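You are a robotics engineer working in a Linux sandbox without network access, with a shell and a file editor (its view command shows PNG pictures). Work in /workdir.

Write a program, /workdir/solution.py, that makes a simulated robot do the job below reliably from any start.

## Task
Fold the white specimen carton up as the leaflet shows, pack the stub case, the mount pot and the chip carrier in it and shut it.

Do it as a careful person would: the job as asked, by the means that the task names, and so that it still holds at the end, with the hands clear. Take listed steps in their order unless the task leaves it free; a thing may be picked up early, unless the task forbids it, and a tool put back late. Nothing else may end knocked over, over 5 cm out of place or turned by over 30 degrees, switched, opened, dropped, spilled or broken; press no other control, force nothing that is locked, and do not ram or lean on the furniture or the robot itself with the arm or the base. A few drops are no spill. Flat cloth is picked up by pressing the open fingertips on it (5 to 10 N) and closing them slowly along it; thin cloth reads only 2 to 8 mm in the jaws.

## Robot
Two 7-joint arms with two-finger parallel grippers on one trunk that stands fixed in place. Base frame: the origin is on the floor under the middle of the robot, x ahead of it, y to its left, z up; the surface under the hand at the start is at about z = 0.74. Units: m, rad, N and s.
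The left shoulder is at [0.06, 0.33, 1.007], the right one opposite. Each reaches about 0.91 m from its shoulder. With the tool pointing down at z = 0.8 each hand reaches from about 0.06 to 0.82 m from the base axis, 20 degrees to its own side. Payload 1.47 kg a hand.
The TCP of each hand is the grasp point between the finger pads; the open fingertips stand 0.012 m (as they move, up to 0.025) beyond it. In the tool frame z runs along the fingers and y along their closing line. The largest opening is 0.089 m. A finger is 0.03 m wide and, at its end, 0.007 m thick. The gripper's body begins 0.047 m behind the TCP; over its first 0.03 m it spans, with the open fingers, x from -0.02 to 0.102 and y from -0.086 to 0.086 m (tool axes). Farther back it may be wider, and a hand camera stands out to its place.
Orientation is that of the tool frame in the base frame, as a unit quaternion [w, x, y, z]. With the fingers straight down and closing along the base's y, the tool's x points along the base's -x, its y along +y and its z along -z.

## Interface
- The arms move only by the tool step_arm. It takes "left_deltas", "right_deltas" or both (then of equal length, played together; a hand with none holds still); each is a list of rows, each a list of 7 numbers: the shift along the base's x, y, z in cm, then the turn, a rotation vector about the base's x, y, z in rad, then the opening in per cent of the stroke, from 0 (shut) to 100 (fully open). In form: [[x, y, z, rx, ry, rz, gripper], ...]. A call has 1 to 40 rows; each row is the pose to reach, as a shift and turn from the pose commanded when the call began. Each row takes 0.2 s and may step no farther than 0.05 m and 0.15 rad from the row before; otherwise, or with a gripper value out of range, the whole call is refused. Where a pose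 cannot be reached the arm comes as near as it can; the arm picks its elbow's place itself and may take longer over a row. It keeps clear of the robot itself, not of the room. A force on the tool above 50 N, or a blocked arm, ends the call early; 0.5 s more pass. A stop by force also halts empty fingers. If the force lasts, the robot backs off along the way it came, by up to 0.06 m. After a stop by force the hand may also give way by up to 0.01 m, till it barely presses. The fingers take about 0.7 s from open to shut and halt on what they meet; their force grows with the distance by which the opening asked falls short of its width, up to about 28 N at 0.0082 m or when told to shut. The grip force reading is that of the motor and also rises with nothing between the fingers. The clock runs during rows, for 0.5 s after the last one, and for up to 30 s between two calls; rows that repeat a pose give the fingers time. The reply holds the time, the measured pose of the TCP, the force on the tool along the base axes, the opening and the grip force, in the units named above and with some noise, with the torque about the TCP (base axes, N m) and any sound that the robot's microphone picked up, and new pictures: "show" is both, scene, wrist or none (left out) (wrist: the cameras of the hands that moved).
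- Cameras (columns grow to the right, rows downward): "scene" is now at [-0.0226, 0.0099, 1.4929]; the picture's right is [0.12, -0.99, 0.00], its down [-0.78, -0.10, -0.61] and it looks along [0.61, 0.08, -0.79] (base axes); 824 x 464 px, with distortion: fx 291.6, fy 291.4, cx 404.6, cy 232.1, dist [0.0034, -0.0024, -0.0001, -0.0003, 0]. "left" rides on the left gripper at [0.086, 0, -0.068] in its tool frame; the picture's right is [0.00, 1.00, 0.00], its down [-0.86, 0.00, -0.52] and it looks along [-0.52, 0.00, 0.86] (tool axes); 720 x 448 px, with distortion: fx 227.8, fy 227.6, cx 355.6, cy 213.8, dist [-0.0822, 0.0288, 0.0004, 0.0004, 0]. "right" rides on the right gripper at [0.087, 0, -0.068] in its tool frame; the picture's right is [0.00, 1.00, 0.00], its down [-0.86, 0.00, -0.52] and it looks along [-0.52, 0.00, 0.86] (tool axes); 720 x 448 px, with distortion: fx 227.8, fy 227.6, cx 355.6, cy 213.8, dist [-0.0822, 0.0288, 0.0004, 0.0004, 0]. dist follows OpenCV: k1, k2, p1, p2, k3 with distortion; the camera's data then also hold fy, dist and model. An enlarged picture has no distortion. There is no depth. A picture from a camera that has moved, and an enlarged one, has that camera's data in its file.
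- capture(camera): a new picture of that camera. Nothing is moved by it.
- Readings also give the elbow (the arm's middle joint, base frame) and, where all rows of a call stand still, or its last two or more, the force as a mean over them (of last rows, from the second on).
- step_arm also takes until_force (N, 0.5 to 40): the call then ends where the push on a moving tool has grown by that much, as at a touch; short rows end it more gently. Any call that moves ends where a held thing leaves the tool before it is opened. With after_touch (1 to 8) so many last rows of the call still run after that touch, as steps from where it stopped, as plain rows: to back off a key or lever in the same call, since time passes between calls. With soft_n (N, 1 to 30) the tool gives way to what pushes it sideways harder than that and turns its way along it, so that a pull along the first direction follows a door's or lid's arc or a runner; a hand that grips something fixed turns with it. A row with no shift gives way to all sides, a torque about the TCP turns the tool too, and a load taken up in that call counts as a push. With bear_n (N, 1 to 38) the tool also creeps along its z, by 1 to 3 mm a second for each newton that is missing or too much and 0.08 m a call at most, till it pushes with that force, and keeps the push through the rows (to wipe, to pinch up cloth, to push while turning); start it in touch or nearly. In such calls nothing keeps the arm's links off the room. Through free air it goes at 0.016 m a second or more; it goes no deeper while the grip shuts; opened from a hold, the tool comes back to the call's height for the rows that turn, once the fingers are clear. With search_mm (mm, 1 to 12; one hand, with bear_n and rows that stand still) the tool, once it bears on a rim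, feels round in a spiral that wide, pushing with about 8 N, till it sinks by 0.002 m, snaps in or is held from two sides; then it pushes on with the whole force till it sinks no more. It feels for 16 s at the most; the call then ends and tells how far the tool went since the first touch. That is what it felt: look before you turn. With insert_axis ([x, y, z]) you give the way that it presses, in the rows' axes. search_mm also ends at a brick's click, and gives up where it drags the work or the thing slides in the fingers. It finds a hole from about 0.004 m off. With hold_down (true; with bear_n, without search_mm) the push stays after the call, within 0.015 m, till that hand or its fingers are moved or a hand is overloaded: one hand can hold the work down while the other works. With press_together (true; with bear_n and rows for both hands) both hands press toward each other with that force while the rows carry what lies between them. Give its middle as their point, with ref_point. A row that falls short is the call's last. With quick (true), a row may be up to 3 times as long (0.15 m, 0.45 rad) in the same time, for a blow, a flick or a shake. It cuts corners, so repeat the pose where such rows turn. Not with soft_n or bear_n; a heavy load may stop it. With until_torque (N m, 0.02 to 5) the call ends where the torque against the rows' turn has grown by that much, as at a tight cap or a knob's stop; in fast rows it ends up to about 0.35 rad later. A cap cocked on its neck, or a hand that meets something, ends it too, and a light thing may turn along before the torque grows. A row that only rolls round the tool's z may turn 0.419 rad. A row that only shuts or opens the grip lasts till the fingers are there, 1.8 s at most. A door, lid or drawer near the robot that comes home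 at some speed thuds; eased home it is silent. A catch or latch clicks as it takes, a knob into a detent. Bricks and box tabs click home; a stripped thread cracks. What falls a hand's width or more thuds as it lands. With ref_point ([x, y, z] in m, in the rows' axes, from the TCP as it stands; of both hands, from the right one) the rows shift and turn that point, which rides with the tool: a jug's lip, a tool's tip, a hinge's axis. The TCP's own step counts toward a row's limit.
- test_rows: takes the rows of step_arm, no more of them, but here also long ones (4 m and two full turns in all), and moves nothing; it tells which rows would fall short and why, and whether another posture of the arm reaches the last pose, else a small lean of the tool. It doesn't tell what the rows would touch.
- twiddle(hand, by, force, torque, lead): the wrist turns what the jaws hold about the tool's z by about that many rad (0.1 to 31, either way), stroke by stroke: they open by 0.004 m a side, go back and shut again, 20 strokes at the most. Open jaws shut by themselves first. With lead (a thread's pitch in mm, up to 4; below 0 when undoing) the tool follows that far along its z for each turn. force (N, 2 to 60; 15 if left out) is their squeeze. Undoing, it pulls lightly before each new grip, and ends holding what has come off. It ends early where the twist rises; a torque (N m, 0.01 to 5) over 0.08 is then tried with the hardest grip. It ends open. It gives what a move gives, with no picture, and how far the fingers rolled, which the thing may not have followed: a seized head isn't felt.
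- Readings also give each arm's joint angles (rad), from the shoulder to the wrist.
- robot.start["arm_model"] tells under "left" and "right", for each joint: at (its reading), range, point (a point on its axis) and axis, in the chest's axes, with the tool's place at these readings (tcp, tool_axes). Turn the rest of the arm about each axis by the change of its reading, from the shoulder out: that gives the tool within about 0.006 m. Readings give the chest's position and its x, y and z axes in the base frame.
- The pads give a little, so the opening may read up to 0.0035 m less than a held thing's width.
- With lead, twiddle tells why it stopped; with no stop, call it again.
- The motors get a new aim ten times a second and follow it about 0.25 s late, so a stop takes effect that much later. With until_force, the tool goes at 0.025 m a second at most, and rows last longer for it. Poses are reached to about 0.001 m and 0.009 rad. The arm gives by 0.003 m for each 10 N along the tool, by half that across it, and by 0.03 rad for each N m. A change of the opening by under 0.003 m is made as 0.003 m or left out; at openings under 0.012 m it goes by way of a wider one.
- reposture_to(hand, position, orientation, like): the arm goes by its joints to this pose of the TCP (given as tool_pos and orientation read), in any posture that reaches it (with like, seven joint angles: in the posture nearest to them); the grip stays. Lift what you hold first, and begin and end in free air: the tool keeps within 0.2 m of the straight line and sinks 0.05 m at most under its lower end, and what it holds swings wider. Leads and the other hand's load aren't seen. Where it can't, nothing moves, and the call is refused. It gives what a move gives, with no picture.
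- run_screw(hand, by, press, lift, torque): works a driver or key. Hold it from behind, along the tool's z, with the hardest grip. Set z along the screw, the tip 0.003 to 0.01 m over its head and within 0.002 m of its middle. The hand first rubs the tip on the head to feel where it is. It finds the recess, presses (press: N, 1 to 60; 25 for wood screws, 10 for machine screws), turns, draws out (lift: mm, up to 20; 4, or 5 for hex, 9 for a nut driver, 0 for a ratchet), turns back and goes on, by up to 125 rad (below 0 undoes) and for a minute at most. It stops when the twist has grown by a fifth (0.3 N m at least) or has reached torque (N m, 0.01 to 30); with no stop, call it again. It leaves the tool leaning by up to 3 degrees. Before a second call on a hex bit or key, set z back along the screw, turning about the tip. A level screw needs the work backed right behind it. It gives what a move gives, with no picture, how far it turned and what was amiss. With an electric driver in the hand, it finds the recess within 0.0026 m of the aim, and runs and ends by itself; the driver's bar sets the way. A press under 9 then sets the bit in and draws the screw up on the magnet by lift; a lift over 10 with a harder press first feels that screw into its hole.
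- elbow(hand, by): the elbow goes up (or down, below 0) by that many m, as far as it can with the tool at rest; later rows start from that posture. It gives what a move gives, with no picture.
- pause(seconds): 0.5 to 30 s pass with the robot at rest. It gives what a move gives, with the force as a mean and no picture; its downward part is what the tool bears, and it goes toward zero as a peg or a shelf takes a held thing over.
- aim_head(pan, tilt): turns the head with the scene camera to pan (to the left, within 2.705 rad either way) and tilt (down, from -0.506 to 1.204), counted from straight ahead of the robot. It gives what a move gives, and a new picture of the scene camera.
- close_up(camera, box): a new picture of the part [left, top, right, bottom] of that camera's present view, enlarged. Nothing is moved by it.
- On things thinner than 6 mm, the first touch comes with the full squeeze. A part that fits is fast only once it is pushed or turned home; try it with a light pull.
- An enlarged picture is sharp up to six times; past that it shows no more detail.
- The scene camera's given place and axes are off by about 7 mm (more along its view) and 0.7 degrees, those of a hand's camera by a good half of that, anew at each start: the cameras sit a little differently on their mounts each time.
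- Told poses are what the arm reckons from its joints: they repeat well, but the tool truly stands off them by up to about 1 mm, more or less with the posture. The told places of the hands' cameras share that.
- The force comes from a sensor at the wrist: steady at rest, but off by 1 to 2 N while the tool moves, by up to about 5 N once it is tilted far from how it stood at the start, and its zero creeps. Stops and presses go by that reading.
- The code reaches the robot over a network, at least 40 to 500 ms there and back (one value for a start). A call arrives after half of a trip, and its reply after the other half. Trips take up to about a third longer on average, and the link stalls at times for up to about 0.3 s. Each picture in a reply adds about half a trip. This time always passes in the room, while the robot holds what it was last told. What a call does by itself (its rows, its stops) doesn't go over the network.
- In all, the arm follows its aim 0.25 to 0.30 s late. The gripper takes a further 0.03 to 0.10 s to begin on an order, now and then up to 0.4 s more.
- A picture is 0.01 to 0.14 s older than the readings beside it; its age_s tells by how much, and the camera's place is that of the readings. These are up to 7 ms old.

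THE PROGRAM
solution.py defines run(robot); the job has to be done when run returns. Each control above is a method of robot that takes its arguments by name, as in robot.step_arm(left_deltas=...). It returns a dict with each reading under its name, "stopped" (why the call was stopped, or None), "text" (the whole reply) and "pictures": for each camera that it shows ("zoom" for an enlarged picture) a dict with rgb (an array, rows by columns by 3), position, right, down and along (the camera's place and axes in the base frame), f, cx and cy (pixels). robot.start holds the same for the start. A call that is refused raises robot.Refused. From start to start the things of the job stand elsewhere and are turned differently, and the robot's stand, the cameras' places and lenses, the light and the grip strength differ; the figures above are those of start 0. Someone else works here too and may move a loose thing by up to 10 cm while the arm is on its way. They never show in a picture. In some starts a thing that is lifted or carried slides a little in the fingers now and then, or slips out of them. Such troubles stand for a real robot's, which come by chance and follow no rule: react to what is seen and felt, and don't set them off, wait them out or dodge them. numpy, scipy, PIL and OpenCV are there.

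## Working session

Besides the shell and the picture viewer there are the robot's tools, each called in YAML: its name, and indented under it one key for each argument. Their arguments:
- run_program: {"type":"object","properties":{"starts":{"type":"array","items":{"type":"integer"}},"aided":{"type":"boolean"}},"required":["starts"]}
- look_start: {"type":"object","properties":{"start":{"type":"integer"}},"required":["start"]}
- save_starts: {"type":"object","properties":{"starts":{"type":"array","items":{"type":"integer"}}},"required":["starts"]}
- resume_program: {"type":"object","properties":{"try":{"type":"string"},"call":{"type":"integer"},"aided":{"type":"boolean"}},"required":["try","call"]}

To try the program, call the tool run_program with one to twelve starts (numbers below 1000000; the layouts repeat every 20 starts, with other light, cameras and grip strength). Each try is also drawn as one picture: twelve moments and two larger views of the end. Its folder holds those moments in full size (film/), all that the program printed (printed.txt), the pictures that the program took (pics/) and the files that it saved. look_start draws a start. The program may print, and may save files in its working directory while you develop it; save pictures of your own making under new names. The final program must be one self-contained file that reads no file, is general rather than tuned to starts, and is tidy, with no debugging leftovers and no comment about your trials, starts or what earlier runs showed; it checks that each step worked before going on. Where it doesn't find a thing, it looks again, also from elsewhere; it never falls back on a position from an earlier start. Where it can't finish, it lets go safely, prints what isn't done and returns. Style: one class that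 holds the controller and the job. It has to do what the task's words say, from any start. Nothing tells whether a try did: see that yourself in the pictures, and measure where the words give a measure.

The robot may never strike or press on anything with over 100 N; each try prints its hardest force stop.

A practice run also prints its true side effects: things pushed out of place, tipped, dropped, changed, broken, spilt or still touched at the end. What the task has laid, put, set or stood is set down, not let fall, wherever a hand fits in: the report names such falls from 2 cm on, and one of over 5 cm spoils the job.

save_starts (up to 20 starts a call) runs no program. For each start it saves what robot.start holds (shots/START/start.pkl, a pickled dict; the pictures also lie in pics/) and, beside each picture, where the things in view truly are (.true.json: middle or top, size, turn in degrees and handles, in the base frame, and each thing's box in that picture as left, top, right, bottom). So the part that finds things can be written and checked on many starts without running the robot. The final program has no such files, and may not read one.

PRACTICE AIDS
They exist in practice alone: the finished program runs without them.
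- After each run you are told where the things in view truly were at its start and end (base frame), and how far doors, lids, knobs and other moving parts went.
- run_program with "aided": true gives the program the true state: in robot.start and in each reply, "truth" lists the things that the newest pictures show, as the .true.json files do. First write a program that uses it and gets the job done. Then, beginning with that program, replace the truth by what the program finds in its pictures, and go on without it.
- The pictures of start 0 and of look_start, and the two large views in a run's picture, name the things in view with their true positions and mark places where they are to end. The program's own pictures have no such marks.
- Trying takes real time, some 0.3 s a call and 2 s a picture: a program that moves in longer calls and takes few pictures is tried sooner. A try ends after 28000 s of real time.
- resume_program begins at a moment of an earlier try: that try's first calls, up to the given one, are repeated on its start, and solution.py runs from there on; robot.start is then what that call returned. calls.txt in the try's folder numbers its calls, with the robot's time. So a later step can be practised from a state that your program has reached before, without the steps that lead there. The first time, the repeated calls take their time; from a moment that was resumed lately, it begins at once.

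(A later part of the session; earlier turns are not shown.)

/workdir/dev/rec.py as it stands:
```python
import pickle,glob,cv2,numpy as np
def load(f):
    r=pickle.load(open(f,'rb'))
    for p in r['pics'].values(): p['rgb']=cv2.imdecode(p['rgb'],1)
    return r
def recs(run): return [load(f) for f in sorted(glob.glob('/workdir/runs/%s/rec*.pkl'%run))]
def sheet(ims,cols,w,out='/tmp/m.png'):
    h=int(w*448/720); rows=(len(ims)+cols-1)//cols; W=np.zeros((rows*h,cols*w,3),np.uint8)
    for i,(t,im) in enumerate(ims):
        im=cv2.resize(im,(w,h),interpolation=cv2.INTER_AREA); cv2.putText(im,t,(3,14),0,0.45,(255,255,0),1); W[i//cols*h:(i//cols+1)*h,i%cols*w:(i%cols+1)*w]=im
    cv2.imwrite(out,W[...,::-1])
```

run_program:
  starts: [0,1,2,4,5,6,7,10]
  aided: true

```text
start 0: the program ran to its end; ended at 818 s after 406 calls; force stops 0; side effects: none; picture: runs/055_start0/film.png
truly, at the start (base frame, m): white specimen carton middle [0.503, -0.01, 0.741], turned 0.0 degrees; stub case middle [0.767, 0.145, 0.75], turned -102.0 degrees; white specimen carton inside top [0.503, -0.008, 0.743], turned 0.0 degrees; mount pot middle [0.737, -0.027, 0.75], turned -111.0 degrees; chip carrier middle [0.727, -0.148, 0.749], turned 54.0 degrees; white specimen carton inner wall middle [0.503, -0.17, 0.741], turned to 0.0 degrees (shut 90.0, open 0.0); white specimen carton wall top middle [0.503, -0.143, 0.741], turned to 0.0 degrees (shut 90.0, open 0.0); white specimen carton front wall middle [0.503, -0.116, 0.741], turned to -0.0 degrees (shut 90.0, open 0.0); white specimen carton left front ear middle [0.398, -0.117, 0.741], turned to -0.0 degrees (shut 90.0, open 0.0); white specimen carton right front ear middle [0.609, -0.117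, 0.741], turned to -0.0 degrees (shut 90.0, open 0.0); white specimen carton left side middle [0.397, -0.01, 0.741], turned to -0.0 degrees (shut 90.0, open 0.0); white specimen carton right side middle [0.609, -0.01, 0.741], turned to -0.0 degrees (shut 90.0, open 0.0); white specimen carton left lid wing middle [0.407, 0.199, 0.741], turned to 0.0 degrees (shut 90.0, open 0.0); white specimen carton lid middle [0.503, 0.196, 0.741], turned to 0.0 degrees (shut 90.0, open 0.0); white specimen carton left back ear middle [0.398, 0.095, 0.741], turned to 0.0 degrees (shut 90.0, open 0.0); white specimen carton lid flap middle [0.503, 0.292, 0.741], turned to -0.0 degrees (shut 90.0, open 0.0)
truly, at the end (base frame, m): white specimen carton middle [0.54, -0.089, 0.741], turned 0.0 degrees; stub case middle [0.506, -0.089, 0.753], turned -90.0 degrees; white specimen carton inside top [0.541, -0.087, 0.743], turned 0.0 degrees; mount pot middle [0.574, -0.059, 0.753], turned -77.0 degrees; chip carrier middle [0.574, -0.114, 0.752], turned -1.0 degrees; white specimen carton left front ear middle [0.488, -0.167, 0.766], turned to 89.6 degrees (shut 90.0, open 0.0); white specimen carton wall top middle [0.54, -0.168, 0.789], turned to 92.5 degrees (shut 90.0, open 0.0); white specimen carton front wall middle [0.54, -0.171, 0.766], turned to 89.4 degrees (shut 90.0, open 0.0); white specimen carton inner wall middle [0.54, -0.164, 0.766], turned to 86.6 degrees (shut 90.0, open 0.0); white specimen carton lid flap middle [0.54, -0.159, 0.765], turned to 85.5 degrees (shut 90.0, open 0.0); white specimen carton left side middle [0.459, -0.089, 0.766], turned to 89.5 degrees (shut 90.0, open 0.0); white specimen carton left lid wing middle [0.463, -0.084, 0.769], turned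 to 89.5 degrees (shut 90.0, open 0.0); white specimen carton right front ear middle [0.593, -0.168, 0.766], turned to 89.6 degrees (shut 90.0, open 0.0); white specimen carton lid middle [0.541, -0.082, 0.787], turned to 94.2 degrees (shut 90.0, open 0.0); new target middle [0.69, -0.42, 0.759], turned -90.0 degrees; white specimen carton left back ear middle [0.486, -0.01, 0.766], turned to 89.4 degrees (shut 90.0, open 0.0)
truly, parts that move: white specimen carton inner wall turns from 90 (shut) to 0 (open) degrees: 0 at the start, 0 to 107.5 on the way, 86.6 at the end; white specimen carton wall top turns from 90 (shut) to 0 (open) degrees: 0 at the start, -0.1 to 92.5 on the way, 92.5 at the end; white specimen carton front wall turns from 90 (shut) to 0 (open) degrees: -0 at the start, -1.4 to 95.3 on the way, 89.4 at the end; white specimen carton left front ear turns from 90 (shut) to 0 (open) degrees: -0 at the start, -3 to 155.6 on the way, 89.6 at the end; white specimen carton right front ear turns from 90 (shut) to 0 (open) degrees: -0 at the start, -2.8 to 155.7 on the way, 89.6 at the end; white specimen carton left side turns from 90 (shut) to 0 (open) degrees: -0 at the start, -0 to 136.2 on the way, 89.5 at the end; white specimen carton right side turns from 90 (shut) to 0 (open) degrees: -0 at the start, -0 to 136 on the way, 89.5 at the end; white specimen carton left lid wing turns from 90 (shut) to 0 (open) degrees: 0 at the start, 0 to 167.6 on the way, 89.5 at the end
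The carton is packed and shut.

start 1: the program ran to its end; ended at 689 s after 408 calls; force stops 0; side effects: none; picture: runs/055_start1/film.png
truly, at the start (base frame, m): white specimen carton middle [0.428, 0.057, 0.741], turned -11.0 degrees; stub case middle [0.67, 0.15, 0.75], turned 135.0 degrees; white specimen carton inside top [0.428, 0.059, 0.743], turned -11.0 degrees; mount pot middle [0.644, -0.021, 0.75], turned 17.0 degrees; chip carrier middle [0.652, -0.13, 0.749], turned 96.0 degrees; white specimen carton lid middle [0.466, 0.26, 0.741], turned to 0.0 degrees (shut 90.0, open 0.0); white specimen carton inner wall middle [0.399, -0.1, 0.741], turned to 0.0 degrees (shut 90.0, open 0.0); white specimen carton back wall middle [0.448, 0.161, 0.741], turned to 0.0 degrees (shut 90.0, open 0.0); white specimen carton right lid wing middle [0.56, 0.246, 0.741], turned to 0.0 degrees (shut 90.0, open 0.0); white specimen carton wall top middle [0.404, -0.074, 0.741], turned to 0.0 degrees (shut 90.0, open 0.0); white specimen carton left lid wing middle [0.373, 0.281, 0.741], turned to 0.0 degrees (shut 90.0, open 0.0); white specimen carton front wall middle [0.409, -0.047, 0.741], turned to -0.0 degrees (shut 90.0, open 0.0); white specimen carton lid flap middle [0.483, 0.354, 0.741], turned to -0.0 degrees (shut 90.0, open 0.0); white specimen carton right front ear middle [0.512, -0.068, 0.741], turned to -0.0 degrees (shut 90.0, open 0.0); white specimen carton right back ear middle [0.551, 0.141, 0.741], turned to 0.0 degrees (shut 90.0, open 0.0); white specimen carton left back ear middle [0.344, 0.18, 0.741], turned to 0.0 degrees (shut 90.0, open 0.0)
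truly, at the end (base frame, m): white specimen carton middle [0.453, -0.085, 0.741], turned -1.0 degrees; stub case middle [0.419, -0.084, 0.753], turned 89.0 degrees; white specimen carton inside top [0.453, -0.083, 0.743], turned -1.0 degrees; mount pot middle [0.488, -0.055, 0.753], turned 9.0 degrees; chip carrier middle [0.487, -0.11, 0.752], turned 89.0 degrees; white specimen carton wall top middle [0.452, -0.164, 0.789], turned to 92.5 degrees (shut 90.0, open 0.0); white specimen carton front wall middle [0.452, -0.167, 0.766], turned to 89.4 degrees (shut 90.0, open 0.0); white specimen carton inner wall middle [0.452, -0.16, 0.766], turned to 86.6 degrees (shut 90.0, open 0.0); white specimen carton lid flap middle [0.452, -0.155, 0.765], turned to 85.4 degrees (shut 90.0, open 0.0); new target middle [0.59, -0.42, 0.759], turned -90.0 degrees; white specimen carton right front ear middle [0.504, -0.164, 0.766], turned to 89.6 degrees (shut 90.0, open 0.0); white specimen carton left side middle [0.372, -0.084, 0.766], turned to 89.5 degrees (shut 90.0, open 0.0); white specimen carton left lid wing middle [0.376, -0.079, 0.769], turned to 89.0 degrees (shut 90.0, open 0.0); white specimen carton lid middle [0.453, -0.078, 0.787], turned to 94.3 degrees (shut 90.0, open 0.0); white specimen carton right lid wing middle [0.53, -0.082, 0.769], turned to 90.2 degrees (shut 90.0, open 0.0); white specimen carton right side middle [0.535, -0.086, 0.766], turned to 89.5 degrees (shut 90.0, open 0.0)
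truly, parts that move: white specimen carton lid turns from 90 (shut) to 0 (open) degrees: 0 at the start, -0.3 to 94.3 on the way, 94.3 at the end; white specimen carton inner wall turns from 90 (shut) to 0 (open) degrees: 0 at the start, 0 to 109.4 on the way, 86.6 at the end; white specimen carton back wall turns from 90 (shut) to 0 (open) degrees: 0 at the start, -1.8 to 90.8 on the way, 87.5 at the end; white specimen carton right lid wing turns from 90 (shut) to 0 (open) degrees: 0 at the start, 0 to 171.1 on the way, 90.2 at the end; white specimen carton wall top turns from 90 (shut) to 0 (open) degrees: 0 at the start, -0.1 to 98.1 on the way, 92.5 at the end; white specimen carton left lid wing turns from 90 (shut) to 0 (open) degrees: 0 at the start, 0 to 169 on the way, 89 at the end; white specimen carton front wall turns from 90 (shut) to 0 (open) degrees: -0 at the start, -2 to 91.3 on the way, 89.4 at the end; white specimen carton lid flap turns from 90 (shut) to 0 (open) degrees: -0 at the start, -0 to 137.1 on the way, 85.4 at the end
The carton is packed and shut.

start 2: the program ran to its end; ended at 711 s after 403 calls; force stops 0; side effects: none; picture: runs/055_start2/film.png
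truly, at the start (base frame, m): white specimen carton middle [0.467, 0.082, 0.741], turned 20.0 degrees; stub case middle [0.624, 0.261, 0.75], turned -125.0 degrees; white specimen carton inside top [0.466, 0.084, 0.743], turned 20.0 degrees; mount pot middle [0.663, 0.103, 0.75], turned -49.0 degrees; chip carrier middle [0.632, -0.129, 0.749], turned 92.0 degrees; white specimen carton lid middle [0.396, 0.276, 0.741], turned to 0.0 degrees (shut 90.0, open 0.0); white specimen carton left front ear middle [0.405, -0.055, 0.741], turned to -0.0 degrees (shut 90.0, open 0.0); white specimen carton back wall middle [0.43, 0.181, 0.741], turned to 0.0 degrees (shut 90.0, open 0.0); white specimen carton inner wall middle [0.522, -0.068, 0.741], turned to 0.0 degrees (shut 90.0, open 0.0); white specimen carton right lid wing middle [0.484, 0.311, 0.741], turned to 0.0 degrees (shut 90.0, open 0.0); white specimen carton wall top middle [0.512, -0.043, 0.741], turned to 0.0 degrees (shut 90.0, open 0.0); white specimen carton right back ear middle [0.529, 0.217, 0.741], turned to 0.0 degrees (shut 90.0, open 0.0); white specimen carton front wall middle [0.503, -0.017, 0.741], turned to -0.0 degrees (shut 90.0, open 0.0); white specimen carton left lid wing middle [0.305, 0.246, 0.741], turned to 0.0 degrees (shut 90.0, open 0.0); white specimen carton lid flap middle [0.363, 0.366, 0.741], turned to -0.0 degrees (shut 90.0, open 0.0); white specimen carton left back ear middle [0.331, 0.144, 0.741], turned to 0.0 degrees (shut 90.0, open 0.0)
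truly, at the end (base frame, m): white specimen carton middle [0.459, -0.079, 0.741], turned 2.0 degrees; stub case middle [0.425, -0.08, 0.753], turned -89.0 degrees; white specimen carton inside top [0.459, -0.078, 0.743], turned 2.0 degrees; mount pot middle [0.493, -0.05, 0.753], turned -7.0 degrees; chip carrier middle [0.494, -0.104, 0.752], turned 91.0 degrees; white specimen carton wall top middle [0.461, -0.158, 0.789], turned to 92.0 degrees (shut 90.0, open 0.0); white specimen carton front wall middle [0.461, -0.161, 0.766], turned to 89.4 degrees (shut 90.0, open 0.0); white specimen carton inner wall middle [0.461, -0.154, 0.766], turned to 87.1 degrees (shut 90.0, open 0.0); white specimen carton lid flap middle [0.461, -0.15, 0.765], turned to 86.0 degrees (shut 90.0, open 0.0); new target middle [0.59, -0.37, 0.759], turned -90.0 degrees; white specimen carton right front ear middle [0.514, -0.156, 0.766], turned to 89.6 degrees (shut 90.0, open 0.0); white specimen carton left side middle [0.378, -0.082, 0.766], turned to 89.6 degrees (shut 90.0, open 0.0); white specimen carton left lid wing middle [0.382, -0.077, 0.769], turned to 90.7 degrees (shut 90.0, open 0.0); white specimen carton lid middle [0.459, -0.073, 0.787], turned to 93.8 degrees (shut 90.0, open 0.0); white specimen carton right lid wing middle [0.536, -0.073, 0.769], turned to 90.5 degrees (shut 90.0, open 0.0); white specimen carton right side middle [0.541, -0.077, 0.766], turned to 89.6 degrees (shut 90.0, open 0.0)
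truly, parts that move: white specimen carton lid turns from 90 (shut) to 0 (open) degrees: 0 at the start, -0.2 to 93.8 on the way, 93.8 at the end; white specimen carton left front ear turns from 90 (shut) to 0 (open) degrees: -0 at the start, -0.6 to 156.7 on the way, 89.6 at the end; white specimen carton back wall turns from 90 (shut) to 0 (open) degrees: 0 at the start, -1 to 90.9 on the way, 87.8 at the end; white specimen carton inner wall turns from 90 (shut) to 0 (open) degrees: 0 at the start, 0 to 109.4 on the way, 87.1 at the end; white specimen carton right lid wing turns from 90 (shut) to 0 (open) degrees: 0 at the start, 0 to 171.3 on the way, 90.5 at the end; white specimen carton wall top turns from 90 (shut) to 0 (open) degrees: 0 at the start, -0.2 to 98.3 on the way, 92 at the end; white specimen carton right back ear turns from 90 (shut) to 0 (open) degrees: 0 at the start, -3.9 to 172 on the way, 92.4 at the end; white specimen carton front wall turns from 90 (shut) to 0 (open) degrees: -0 at the start, -1.7 to 90.9 on the way, 89.4 at the end
The carton is packed and shut.

start 4: the program ran to its end; ended at 628 s after 370 calls; force stops 0; side effects: none; picture: runs/055_start4/film.png
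truly, at the start (base frame, m): white specimen carton middle [0.44, -0.132, 0.741], turned 3.0 degrees; stub case middle [0.576, 0.205, 0.75], turned -9.0 degrees; white specimen carton inside top [0.44, -0.13, 0.743], turned 3.0 degrees; mount pot middle [0.594, -0.085, 0.75], turned -149.0 degrees; chip carrier middle [0.62, -0.192, 0.749], turned -99.0 degrees; white specimen carton front wall middle [0.445, -0.238, 0.741], turned to -0.0 degrees (shut 90.0, open 0.0); white specimen carton wall top middle [0.447, -0.265, 0.741], turned to 0.0 degrees (shut 90.0, open 0.0); white specimen carton left front ear middle [0.34, -0.244, 0.741], turned to -0.0 degrees (shut 90.0, open 0.0); white specimen carton inner wall middle [0.448, -0.292, 0.741], turned to 0.0 degrees (shut 90.0, open 0.0); white specimen carton left side middle [0.335, -0.137, 0.741], turned to -0.0 degrees (shut 90.0, open 0.0); white specimen carton right front ear middle [0.551, -0.234, 0.741], turned to -0.0 degrees (shut 90.0, open 0.0); white specimen carton left lid wing middle [0.334, 0.072, 0.741], turned to 0.0 degrees (shut 90.0, open 0.0); white specimen carton right side middle [0.546, -0.127, 0.741], turned to -0.0 degrees (shut 90.0, open 0.0); white specimen carton lid middle [0.43, 0.074, 0.741], turned to 0.0 degrees (shut 90.0, open 0.0); white specimen carton lid flap middle [0.425, 0.17, 0.741], turned to -0.0 degrees (shut 90.0, open 0.0); white specimen carton back wall middle [0.435, -0.026, 0.741], turned to 0.0 degrees (shut 90.0, open 0.0)
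truly, at the end (base frame, m): white specimen carton middle [0.413, -0.103, 0.741], turned 1.0 degrees; stub case middle [0.378, -0.103, 0.753], turned 91.0 degrees; white specimen carton inside top [0.413, -0.102, 0.743], turned 1.0 degrees; mount pot middle [0.594, -0.085, 0.75], turned -149.0 degrees; chip carrier middle [0.62, -0.192, 0.749], turned -99.0 degrees; white specimen carton wall top middle [0.415, -0.182, 0.789], turned to 93.1 degrees (shut 90.0, open 0.0); white specimen carton lid flap middle [0.405, 0.186, 0.76], turned to 70.6 degrees (shut 90.0, open 0.0); white specimen carton front wall middle [0.415, -0.185, 0.766], turned to 89.4 degrees (shut 90.0, open 0.0); white specimen carton inner wall middle [0.415, -0.178, 0.765], turned to 86.1 degrees (shut 90.0, open 0.0); new target middle [0.54, -0.42, 0.759], turned -90.0 degrees; white specimen carton left side middle [0.331, -0.105, 0.766], turned to 89.6 degrees (shut 90.0, open 0.0); white specimen carton left lid wing middle [0.329, 0.104, 0.76], turned to 85.3 degrees (shut 90.0, open 0.0); white specimen carton lid middle [0.408, 0.103, 0.742], turned to -0.0 degrees (shut 90.0, open 0.0); white specimen carton right lid wing middle [0.484, 0.108, 0.76], turned to 90.4 degrees (shut 90.0, open 0.0); white specimen carton right side middle [0.494, -0.101, 0.766], turned to 89.6 degrees (shut 90.0, open 0.0); white specimen carton left back ear middle [0.356, -0.028, 0.766], turned to 93.6 degrees (shut 90.0, open 0.0)
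truly, parts that move: white specimen carton front wall turns from 90 (shut) to 0 (open) degrees: -0 at the start, -0.3 to 90.3 on the way, 89.4 at the end; white specimen carton wall top turns from 90 (shut) to 0 (open) degrees: 0 at the start, -0.2 to 97.7 on the way, 93.1 at the end; white specimen carton left front ear turns from 90 (shut) to 0 (open) degrees: -0 at the start, -0 to 157.9 on the way, 89.6 at the end; white specimen carton inner wall turns from 90 (shut) to 0 (open) degrees: 0 at the start, 0 to 109.5 on the way, 86.1 at the end; white specimen carton left side turns from 90 (shut) to 0 (open) degrees: -0 at the start, -0 to 131.8 on the way, 89.6 at the end; white specimen carton right front ear turns from 90 (shut) to 0 (open) degrees: -0 at the start, -4.4 to 156.2 on the way, 89.6 at the end; white specimen carton left lid wing turns from 90 (shut) to 0 (open) degrees: 0 at the start, 0 to 161.5 on the way, 85.3 at the end; white specimen carton right side turns from 90 (shut) to 0 (open) degrees: -0 at the start, -0 to 136.9 on the way, 89.6 at the end
pack the mount pot: the mount pot is not where it was
pack the mount pot: the mount pot is not where it was
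pack the mount pot: the mount pot is not where it was
pack the mount pot: the mount pot is not where it was

start 5: the program ran to its end; ended at 650 s after 400 calls; force stops 0; side effects: none; picture: runs/055_start5/film.png
truly, at the start (base frame, m): white specimen carton middle [0.477, 0.003, 0.741], turned 23.0 degrees; stub case middle [0.622, 0.169, 0.75], turned -2.0 degrees; white specimen carton inside top [0.476, 0.005, 0.743], turned 23.0 degrees; mount pot middle [0.627, 0.277, 0.75], turned -160.0 degrees; chip carrier middle [0.654, 0.079, 0.749], turned -142.0 degrees; white specimen carton left front ear middle [0.421, -0.137, 0.741], turned to -0.0 degrees (shut 90.0, open 0.0); white specimen carton front wall middle [0.518, -0.094, 0.741], turned to -0.0 degrees (shut 90.0, open 0.0); white specimen carton wall top middle [0.528, -0.12, 0.741], turned to 0.0 degrees (shut 90.0, open 0.0); white specimen carton inner wall middle [0.539, -0.144, 0.741], turned to 0.0 degrees (shut 90.0, open 0.0); white specimen carton lid middle [0.396, 0.193, 0.741], turned to 0.0 degrees (shut 90.0, open 0.0); white specimen carton left side middle [0.379, -0.038, 0.741], turned to -0.0 degrees (shut 90.0, open 0.0); white specimen carton lid flap middle [0.359, 0.282, 0.741], turned to -0.0 degrees (shut 90.0, open 0.0); white specimen carton right lid wing middle [0.483, 0.233, 0.741], turned to 0.0 degrees (shut 90.0, open 0.0); white specimen carton left lid wing middle [0.307, 0.159, 0.741], turned to 0.0 degrees (shut 90.0, open 0.0); white specimen carton back wall middle [0.435, 0.101, 0.741], turned to 0.0 degrees (shut 90.0, open 0.0); white specimen carton right back ear middle [0.533, 0.141, 0.741], turned to 0.0 degrees (shut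 90.0, open 0.0)
truly, at the end (base frame, m): white specimen carton middle [0.45, -0.095, 0.741], turned 3.0 degrees; stub case middle [0.417, -0.098, 0.753], turned 93.0 degrees; white specimen carton inside top [0.45, -0.093, 0.743], turned 3.0 degrees; mount pot middle [0.483, -0.065, 0.753], turned -151.0 degrees; chip carrier middle [0.485, -0.121, 0.752], turned -87.0 degrees; new target middle [0.54, -0.37, 0.759], turned -90.0 degrees; white specimen carton wall top middle [0.455, -0.173, 0.789], turned to 91.5 degrees (shut 90.0, open 0.0); white specimen carton front wall middle [0.455, -0.177, 0.766], turned to 89.4 degrees (shut 90.0, open 0.0); white specimen carton inner wall middle [0.455, -0.169, 0.766], turned to 87.6 degrees (shut 90.0, open 0.0); white specimen carton lid flap middle [0.454, -0.165, 0.766], turned to 85.9 degrees (shut 90.0, open 0.0); white specimen carton right front ear middle [0.507, -0.17, 0.766], turned to 89.6 degrees (shut 90.0, open 0.0); white specimen carton left side middle [0.369, -0.1, 0.766], turned to 89.4 degrees (shut 90.0, open 0.0); white specimen carton left lid wing middle [0.373, -0.095, 0.769], turned to 90.6 degrees (shut 90.0, open 0.0); white specimen carton lid middle [0.45, -0.088, 0.788], turned to 93.8 degrees (shut 90.0, open 0.0); white specimen carton right lid wing middle [0.527, -0.086, 0.769], turned to 90.5 degrees (shut 90.0, open 0.0); white specimen carton right side middle [0.532, -0.09, 0.766], turned to 89.4 degrees (shut 90.0, open 0.0)
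truly, parts that move: white specimen carton left front ear turns from 90 (shut) to 0 (open) degrees: -0 at the start, -1.9 to 156.8 on the way, 89.6 at the end; white specimen carton front wall turns from 90 (shut) to 0 (open) degrees: -0 at the start, -0.7 to 91.6 on the way, 89.4 at the end; white specimen carton wall top turns from 90 (shut) to 0 (open) degrees: 0 at the start, -0.2 to 98.1 on the way, 91.5 at the end; white specimen carton inner wall turns from 90 (shut) to 0 (open) degrees: 0 at the start, 0 to 109.9 on the way, 87.6 at the end; white specimen carton lid turns from 90 (shut) to 0 (open) degrees: 0 at the start, -0.2 to 93.8 on the way, 93.8 at the end; white specimen carton left side turns from 90 (shut) to 0 (open) degrees: -0 at the start, -0 to 135.5 on the way, 89.4 at the end; white specimen carton lid flap turns from 90 (shut) to 0 (open) degrees: -0 at the start, -0 to 137.6 on the way, 85.9 at the end; white specimen carton right lid wing turns from 90 (shut) to 0 (open) degrees: 0 at the start, 0 to 172 on the way, 90.5 at the end
The carton is packed and shut.

start 6: the program ran to its end; ended at 840 s after 403 calls; force stops 0; side effects: none; picture: runs/055_start6/film.png
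truly, at the start (base frame, m): white specimen carton middle [0.506, -0.143, 0.741], turned 16.0 degrees; stub case middle [0.695, 0.133, 0.75], turned -135.0 degrees; white specimen carton inside top [0.505, -0.141, 0.743], turned 16.0 degrees; mount pot middle [0.691, -0.038, 0.75], turned -23.0 degrees; chip carrier middle [0.721, -0.132, 0.749], turned -128.0 degrees; white specimen carton lid flap middle [0.424, 0.148, 0.741], turned to 0.0 degrees (shut 90.0, open 0.0); white specimen carton lid middle [0.45, 0.056, 0.741], turned to 0.0 degrees (shut 90.0, open 0.0); white specimen carton left front ear middle [0.433, -0.275, 0.741], turned to -0.0 degrees (shut 90.0, open 0.0); white specimen carton right lid wing middle [0.541, 0.085, 0.741], turned to 0.0 degrees (shut 90.0, open 0.0); white specimen carton left lid wing middle [0.357, 0.033, 0.741], turned to 0.0 degrees (shut 90.0, open 0.0); white specimen carton wall top middle [0.542, -0.271, 0.741], turned to 0.0 degrees (shut 90.0, open 0.0); white specimen carton front wall middle [0.535, -0.245, 0.741], turned to -0.0 degrees (shut 90.0, open 0.0); white specimen carton inner wall middle [0.549, -0.297, 0.741], turned to 0.0 degrees (shut 90.0, open 0.0); white specimen carton left side middle [0.404, -0.172, 0.741], turned to -0.0 degrees (shut 90.0, open 0.0); white specimen carton back wall middle [0.477, -0.041, 0.741], turned to 0.0 degrees (shut 90.0, open 0.0); white specimen carton right back ear middle [0.579, -0.013, 0.741], turned to 0.0 degrees (shut 90.0, open 0.0)
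truly, at the end (base frame, m): white specimen carton middle [0.493, -0.105, 0.741], turned 1.0 degrees; stub case middle [0.458, -0.106, 0.753], turned -89.0 degrees; white specimen carton inside top [0.493, -0.104, 0.743], turned 1.0 degrees; mount pot middle [0.526, -0.073, 0.753], turned -13.0 degrees; chip carrier middle [0.527, -0.13, 0.752], turned -179.0 degrees; white specimen carton wall top middle [0.494, -0.184, 0.789], turned to 94.2 degrees (shut 90.0, open 0.0); white specimen carton front wall middle [0.494, -0.187, 0.766], turned to 89.4 degrees (shut 90.0, open 0.0); white specimen carton inner wall middle [0.494, -0.18, 0.765], turned to 84.9 degrees (shut 90.0, open 0.0); white specimen carton lid flap middle [0.494, -0.175, 0.765], turned to 85.3 degrees (shut 90.0, open 0.0); white specimen carton left side middle [0.411, -0.107, 0.766], turned to 89.7 degrees (shut 90.0, open 0.0); white specimen carton left lid wing middle [0.416, -0.102, 0.768], turned to 91.0 degrees (shut 90.0, open 0.0); white specimen carton right front ear middle [0.546, -0.183, 0.766], turned to 89.6 degrees (shut 90.0, open 0.0); white specimen carton lid middle [0.492, -0.098, 0.787], turned to 94.4 degrees (shut 90.0, open 0.0); new target middle [0.64, -0.47, 0.759], turned -90.0 degrees; white specimen carton left back ear middle [0.437, -0.028, 0.766], turned to 90.1 degrees (shut 90.0, open 0.0); white specimen carton right lid wing middle [0.569, -0.099, 0.768], turned to 92.1 degrees (shut 90.0, open 0.0)
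truly, parts that move: white specimen carton lid flap turns from 90 (shut) to 0 (open) degrees: 0 at the start, 0 to 136.8 on the way, 85.3 at the end; white specimen carton lid turns from 90 (shut) to 0 (open) degrees: 0 at the start, -0.2 to 94.4 on the way, 94.4 at the end; white specimen carton left front ear turns from 90 (shut) to 0 (open) degrees: -0 at the start, -1.6 to 156.3 on the way, 89.6 at the end; white specimen carton right lid wing turns from 90 (shut) to 0 (open) degrees: 0 at the start, 0 to 171.5 on the way, 92.1 at the end; white specimen carton left lid wing turns from 90 (shut) to 0 (open) degrees: 0 at the start, 0 to 169.5 on the way, 91 at the end; white specimen carton wall top turns from 90 (shut) to 0 (open) degrees: 0 at the start, -0.1 to 98.1 on the way, 94.2 at the end; white specimen carton front wall turns from 90 (shut) to 0 (open) degrees: -0 at the start, -1.9 to 93.1 on the way, 89.4 at the end; white specimen carton inner wall turns from 90 (shut) to 0 (open) degrees: 0 at the start, 0 to 107.2 on the way, 84.9 at the end
The carton is packed and shut.

start 7: the program ran to its end; ended at 748 s after 430 calls; force stops 0; side effects: none; picture: runs/055_start7/film.png
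truly, at the start (base frame, m): white specimen carton middle [0.402, 0.092, 0.741], turned 27.0 degrees; stub case middle [0.588, 0.152, 0.75], turned 101.0 degrees; white specimen carton inside top [0.401, 0.093, 0.743], turned 27.0 degrees; mount pot middle [0.655, 0.048, 0.75], turned -128.0 degrees; chip carrier middle [0.574, -0.116, 0.749], turned 92.0 degrees; white specimen carton right back ear middle [0.449, 0.233, 0.741], turned to 0.0 degrees (shut 90.0, open 0.0); white specimen carton right lid wing middle [0.393, 0.322, 0.741], turned to 0.0 degrees (shut 90.0, open 0.0); white specimen carton back wall middle [0.355, 0.186, 0.741], turned to 0.0 degrees (shut 90.0, open 0.0); white specimen carton lid middle [0.309, 0.276, 0.741], turned to 0.0 degrees (shut 90.0, open 0.0); white specimen carton right side middle [0.497, 0.139, 0.741], turned to -0.0 degrees (shut 90.0, open 0.0); white specimen carton inner wall middle [0.474, -0.051, 0.741], turned to 0.0 degrees (shut 90.0, open 0.0); white specimen carton wall top middle [0.462, -0.027, 0.741], turned to 0.0 degrees (shut 90.0, open 0.0); white specimen carton front wall middle [0.45, -0.003, 0.741], turned to -0.0 degrees (shut 90.0, open 0.0); white specimen carton lid flap middle [0.266, 0.362, 0.741], turned to -0.0 degrees (shut 90.0, open 0.0); white specimen carton left front ear middle [0.356, -0.052, 0.741], turned to -0.0 degrees (shut 90.0, open 0.0); white specimen carton left lid wing middle [0.223, 0.236, 0.741], turned to 0.0 degrees (shut 90.0, open 0.0)
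truly, at the end (base frame, m): white specimen carton middle [0.405, -0.071, 0.741], turned 4.0 degrees; stub case middle [0.371, -0.074, 0.753], turned 94.0 degrees; white specimen carton inside top [0.405, -0.07, 0.743], turned 4.0 degrees; mount pot middle [0.438, -0.04, 0.753], turned -39.0 degrees; chip carrier middle [0.441, -0.095, 0.752], turned 94.0 degrees; new target middle [0.54, -0.37, 0.759], turned -90.0 degrees; white specimen carton wall top middle [0.41, -0.15, 0.789], turned to 93.5 degrees (shut 90.0, open 0.0); white specimen carton front wall middle [0.41, -0.153, 0.766], turned to 89.4 degrees (shut 90.0, open 0.0); white specimen carton inner wall middle [0.41, -0.146, 0.765], turned to 85.6 degrees (shut 90.0, open 0.0); white specimen carton lid flap middle [0.41, -0.142, 0.765], turned to 85.4 degrees (shut 90.0, open 0.0); white specimen carton right front ear middle [0.462, -0.146, 0.766], turned to 89.6 degrees (shut 90.0, open 0.0); white specimen carton left side middle [0.324, -0.077, 0.766], turned to 89.6 degrees (shut 90.0, open 0.0); white specimen carton left lid wing middle [0.328, -0.072, 0.768], turned to 90.4 degrees (shut 90.0, open 0.0); white specimen carton lid middle [0.405, -0.064, 0.787], turned to 94.3 degrees (shut 90.0, open 0.0); white specimen carton right lid wing middle [0.482, -0.062, 0.768], turned to 90.8 degrees (shut 90.0, open 0.0); white specimen carton right side middle [0.487, -0.066, 0.766], turned to 89.6 degrees (shut 90.0, open 0.0)
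truly, parts that move: white specimen carton right back ear turns from 90 (shut) to 0 (open) degrees: 0 at the start, -4.7 to 172 on the way, 89.7 at the end; white specimen carton right lid wing turns from 90 (shut) to 0 (open) degrees: 0 at the start, 0 to 171.3 on the way, 90.8 at the end; white specimen carton back wall turns from 90 (shut) to 0 (open) degrees: 0 at the start, -1.8 to 90.9 on the way, 87.5 at the end; white specimen carton lid turns from 90 (shut) to 0 (open) degrees: 0 at the start, -0.2 to 94.3 on the way, 94.3 at the end; white specimen carton right side turns from 90 (shut) to 0 (open) degrees: -0 at the start, -0 to 137.1 on the way, 89.6 at the end; white specimen carton inner wall turns from 90 (shut) to 0 (open) degrees: 0 at the start, -0.5 to 109.4 on the way, 85.6 at the end; white specimen carton wall top turns from 90 (shut) to 0 (open) degrees: 0 at the start, -0.1 to 98.2 on the way, 93.5 at the end; white specimen carton front wall turns from 90 (shut) to 0 (open) degrees: -0 at the start, -1.6 to 95.3 on the way, 89.4 at the end
pack the chip carrier: the chip carrier is not where it was
The carton is packed and shut.

start 10: the program ran to its end; ended at 633 s after 380 calls; force stops 0; side effects: none; picture: runs/055_start10/film.png
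truly, at the start (base frame, m): white specimen carton middle [0.463, 0.0, 0.741], turned 25.0 degrees; stub case middle [0.66, -0.088, 0.75], turned -97.0 degrees; white specimen carton inside top [0.462, 0.001, 0.743], turned 25.0 degrees; mount pot middle [0.738, 0.072, 0.75], turned 153.0 degrees; chip carrier middle [0.745, -0.081, 0.749], turned -150.0 degrees; new target middle [0.64, -0.37, 0.759], turned -90.0 degrees; white specimen carton inner wall middle [0.53, -0.146, 0.741], turned to 0.0 degrees (shut 90.0, open 0.0); white specimen carton lid middle [0.377, 0.187, 0.741], turned to 0.0 degrees (shut 90.0, open 0.0); white specimen carton right lid wing middle [0.462, 0.23, 0.741], turned to 0.0 degrees (shut 90.0, open 0.0); white specimen carton wall top middle [0.519, -0.121, 0.741], turned to 0.0 degrees (shut 90.0, open 0.0); white specimen carton back wall middle [0.419, 0.096, 0.741], turned to 0.0 degrees (shut 90.0, open 0.0); white specimen carton right back ear middle [0.515, 0.139, 0.741], turned to 0.0 degrees (shut 90.0, open 0.0); white specimen carton lid flap middle [0.336, 0.274, 0.741], turned to -0.0 degrees (shut 90.0, open 0.0); white specimen carton front wall middle [0.507, -0.096, 0.741], turned to -0.0 degrees (shut 90.0, open 0.0); white specimen carton left lid wing middle [0.289, 0.15, 0.741], turned to 0.0 degrees (shut 90.0, open 0.0); white specimen carton left front ear middle [0.412, -0.142, 0.741], turned to -0.0 degrees (shut 90.0, open 0.0)
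truly, at the end (base frame, m): white specimen carton middle [0.457, -0.099, 0.741], turned 4.0 degrees; stub case middle [0.423, -0.098, 0.753], turned -86.0 degrees; white specimen carton inside top [0.457, -0.097, 0.743], turned 4.0 degrees; mount pot middle [0.738, 0.072, 0.75], turned 153.0 degrees; chip carrier middle [0.745, -0.081, 0.749], turned -150.0 degrees; white specimen carton lid flap middle [0.437, 0.19, 0.76], turned to 71.2 degrees (shut 90.0, open 0.0); white specimen carton wall top middle [0.462, -0.177, 0.789], turned to 92.7 degrees (shut 90.0, open 0.0); white specimen carton front wall middle [0.463, -0.18, 0.766], turned to 89.4 degrees (shut 90.0, open 0.0); white specimen carton inner wall middle [0.462, -0.173, 0.766], turned to 86.4 degrees (shut 90.0, open 0.0); white specimen carton left side middle [0.375, -0.104, 0.766], turned to 89.5 degrees (shut 90.0, open 0.0); white specimen carton left lid wing middle [0.366, 0.105, 0.76], turned to 90.3 degrees (shut 90.0, open 0.0); white specimen carton lid middle [0.443, 0.107, 0.742], turned to -0.0 degrees (shut 90.0, open 0.0); new target middle [0.64, -0.37, 0.759], turned -90.0 degrees; white specimen carton right lid wing middle [0.519, 0.115, 0.76], turned to 91.0 degrees (shut 90.0, open 0.0); white specimen carton right side middle [0.539, -0.093, 0.766], turned to 89.5 degrees (shut 90.0, open 0.0); white specimen carton left back ear middle [0.397, -0.026, 0.766], turned to 93.5 degrees (shut 90.0, open 0.0)
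truly, parts that move: white specimen carton inner wall turns from 90 (shut) to 0 (open) degrees: 0 at the start, 0 to 109.7 on the way, 86.4 at the end; white specimen carton lid turns from 90 (shut) to 0 (open) degrees: 0 at the start, -0.1 to 0.8 on the way, -0 at the end; white specimen carton right lid wing turns from 90 (shut) to 0 (open) degrees: 0 at the start, 0 to 172 on the way, 91 at the end; white specimen carton wall top turns from 90 (shut) to 0 (open) degrees: 0 at the start, -0.1 to 98.5 on the way, 92.7 at the end; white specimen carton back wall turns from 90 (shut) to 0 (open) degrees: 0 at the start, -1.5 to 0.1 on the way, 0 at the end; white specimen carton right back ear turns from 90 (shut) to 0 (open) degrees: 0 at the start, -2.3 to 172 on the way, 93.2 at the end; white specimen carton lid flap turns from 90 (shut) to 0 (open) degrees: -0 at the start, -0 to 137.8 on the way, 71.2 at the end; white specimen carton front wall turns from 90 (shut) to 0 (open) degrees: -0 at the start, -1.5 to 91 on the way, 89.4 at the end
pack the mount pot: a pose is out of reach
pack the mount pot: a pose is out of reach
pack the mount pot: a pose is out of reach
pack the mount pot: a pose is out of reach
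```

```bash
cd /workdir; for s in 4 7 10; do echo == $s; awk '/# pack the mount/{f=1} f' runs/055_start$s/log.txt | sed -E 's/ \| .*//; s/ F\[[^]]*\]//g' | cut -c1-190 | head -22; done; grep -h -E "slid|FAILED|held thing" runs/055_start{0,1,2,5,6}/log.txt | cut -c1-100; grep -h "fit r" runs/055*/log.txt | awk '{print $3}' | sort | head -8 | tr '\n' ' '; grep -h "angle r" runs/055*/log.txt | awk '{n=NF; if ($n=="stale") n--; d=$(n-2)-$n; if (d>5||d<-5) print}'; grep -h coloured runs/055*/log.txt | cut -c1-15 | tr '\n' ' '; grep -h real runs/055*/log.txt | tr '\n' ' '
```

```text
== 4
# pack the mount pot c323
  fit r38 q0.81 [1.7, 0.2, 0.2] 
  spot r39 moun False []
seen [0. 0. 0.] c331 t580 L[-71,475,180] w52 R[181,14,110] w53
  spot r40 moun False []
seen [0. 0. 0.] c333 t582 L[-71,475,180] w52 R[181,14,171] w53
FAILED the mount pot is not where it was c333 t582 L[-71,475,180] w52 R[181,14,171] w53
  fit r41 q0.90 [2.0, -1.1, 0.4] 
  spot r42 stub [-0.2, -1.1, -0.5] tilt 0
  spot r42 moun [-2.5, -0.9, 0.0] tilt 0
  spot r42 chip [-1.3, -1.3, 1.1] tilt 0
  fit r43 q0.86 [1.5, 0.0, 0.3] 
  spot r44 moun False []
seen [0. 0. 0.] c343 t594 L[-71,475,180] w52 R[181,14,110] w53
  spot r45 moun False []
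seen [0. 0. 0.] c345 t596 L[-71,475,180] w52 R[181,14,170] w53
FAILED the mount pot is not where it was c345 t596 L[-71,475,180] w52 R[181,14,170] w53
  fit r46 q0.89 [2.0, -1.3, 0.4] 
  spot r47 stub [-0.2, -1.1, -0.5] tilt 0
  spot r47 moun [-2.6, -0.8, 0.0] tilt 0
  spot r47 chip [-1.3, -1.3, 1.0] tilt 0
  fit r48 q0.86 [1.8, 0.1, 0.2] 
== 7
# pack the mount pot c337
  fit r40 q0.92 [0.4, 1.8, -0.1] 
  spot r41 moun [-1.4, -0.6, 0.0] tilt 0
seen [-1. -1.  5.] c343 t605 L[257,105,110] w52 R[-94,-291,180] w0
  spot r42 moun [-1.3, -0.4, 0.0] tilt 0
seen [0. 0. 0.] c345 t607 L[257,103,55] w52 R[-94,-291,180] w0
gripped     c348 t613 L[256,104,7] w42 R[-94,-291,180] w0
carried     c350 t618 L[34,30,79] w42 R[-94,-291,180] w0
  fit r43 q0.90 [0.1, 0.6, 0.0] 
down        c354 t622 L[34,30,9] w42 R[-93,-292,180] w0
  spot r44 moun [-1.1, 2.4, 0.0] tilt 0
packed      c357 t626 L[34,29,101] w50 R[-93,-292,180] w0
# pack the chip carrier c357
  fit r45 q0.94 [-0.5, 0.5, -0.1] 
  spot r46 chip [0.8, -1.4, 1.0] tilt 0
seen [  7. -20.  26.] c365 t638 L[-44,446,180] w50 R[167,-54,110] w55
  spot r47 chip False [np.float64(3.6)]
seen [0. 0. 0.] c367 t640 L[-44,445,180] w50 R[172,-74,110] w55
  spot r48 chip False [np.float64(4.1)]
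seen [0. 0. 0.] c369 t642 L[-44,445,180] w50 R[172,-74,170] w55
FAILED the chip carrier is not where it was c369 t642 L[-44,445,180] w50 R[172,-74,170] w55
  fit r49 q0.94 [-0.6, 0.1, 0.1] 
== 10
# pack the mount pot c337
  fit r40 q0.87 [-0.4, 0.9, 0.2] 
  spot r41 moun False [np.float64(3.5)]
seen [0. 0. 0.] c345 t578 L[291,151,110] w53 R[-145,-261,180] w52
  ! left hand out of reach, approached as far as the arm can: row 2 (row 2: the arm is stretched; short by 0.007 m and 0.0 rad)
FAILED a pose is out of reach c346 t580 L[290,151,144] w53 R[-146,-261,180] w52
  fit r42 q0.92 [0.4, -0.2, 0.2] 
  spot r43 stub [2.3, -1.5, -0.2] tilt 0
  spot r43 moun [-0.4, -0.3, 0.0] tilt 0
  spot r43 chip [2.0, -0.7, 0.0] tilt 0
  fit r44 q0.87 [-0.4, 0.9, 0.2] 
  spot r45 moun False []
seen [0. 0. 0.] c356 t595 L[290,152,109] w53 R[-146,-261,180] w52
  ! left hand out of reach, approached as far as the arm can: row 3 (row 3: the arm is stretched; short by 0.017 m and 0.0 rad)
FAILED a pose is out of reach c357 t597 L[290,152,154] w53 R[-146,-261,180] w52
  fit r46 q0.89 [0.3, -0.2, 0.2] 
  spot r47 stub [2.3, -1.5, -0.2] tilt 0
  spot r47 moun [-0.4, -0.4, 0.0] tilt 0
  spot r47 chip [1.9, -0.8, -0.2] tilt 0
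  fit r48 q0.90 [-0.3, 1.0, 0.2] 
  spot r49 moun False [np.float64(2.5)]
seen [0. 0. 0.] c367 t611 L[291,152,110] w53 R[-145,-261,180] w52
  !stop stopped in row 15 (right hand): the held thing left the tool; the commanded pose is now the 
  !stop stopped in row 12 (right hand): the held thing left the tool; the commanded pose is now the 
q0.45 q0.45 q0.45 q0.46 q0.49 q0.53 q0.55 q0.55   angle r8 far side 78 true 72.9
  angle r32 flap 58 true 71.2
  angle r32 flap 76 true 70.6
  angle r51 lid 89 true 94.4
coloured 0.023  coloured 0.020  coloured 0.018  coloured 0.022  coloured 0.027  coloured 0.019  real 1915 real 1699 real 1505 real 1754 real 1504 real 1647 real 1962 real 1832 
```

```bash
cd /workdir/dev; cat > v.py <<'E'
from rec import *
ims=[]
for s,n in ((4,39),(4,40),(7,46),(7,47),(10,41),(10,45)):
    r=load('/workdir/runs/055_start%d/rec%03d.pkl'%(s,n))
    for c,p in r['pics'].items(): ims.append(('%d %d %s'%(s,n,c),p['rgb']))
sheet(ims,3,480)
E
python3 v.py
```

```text
(no output)
```

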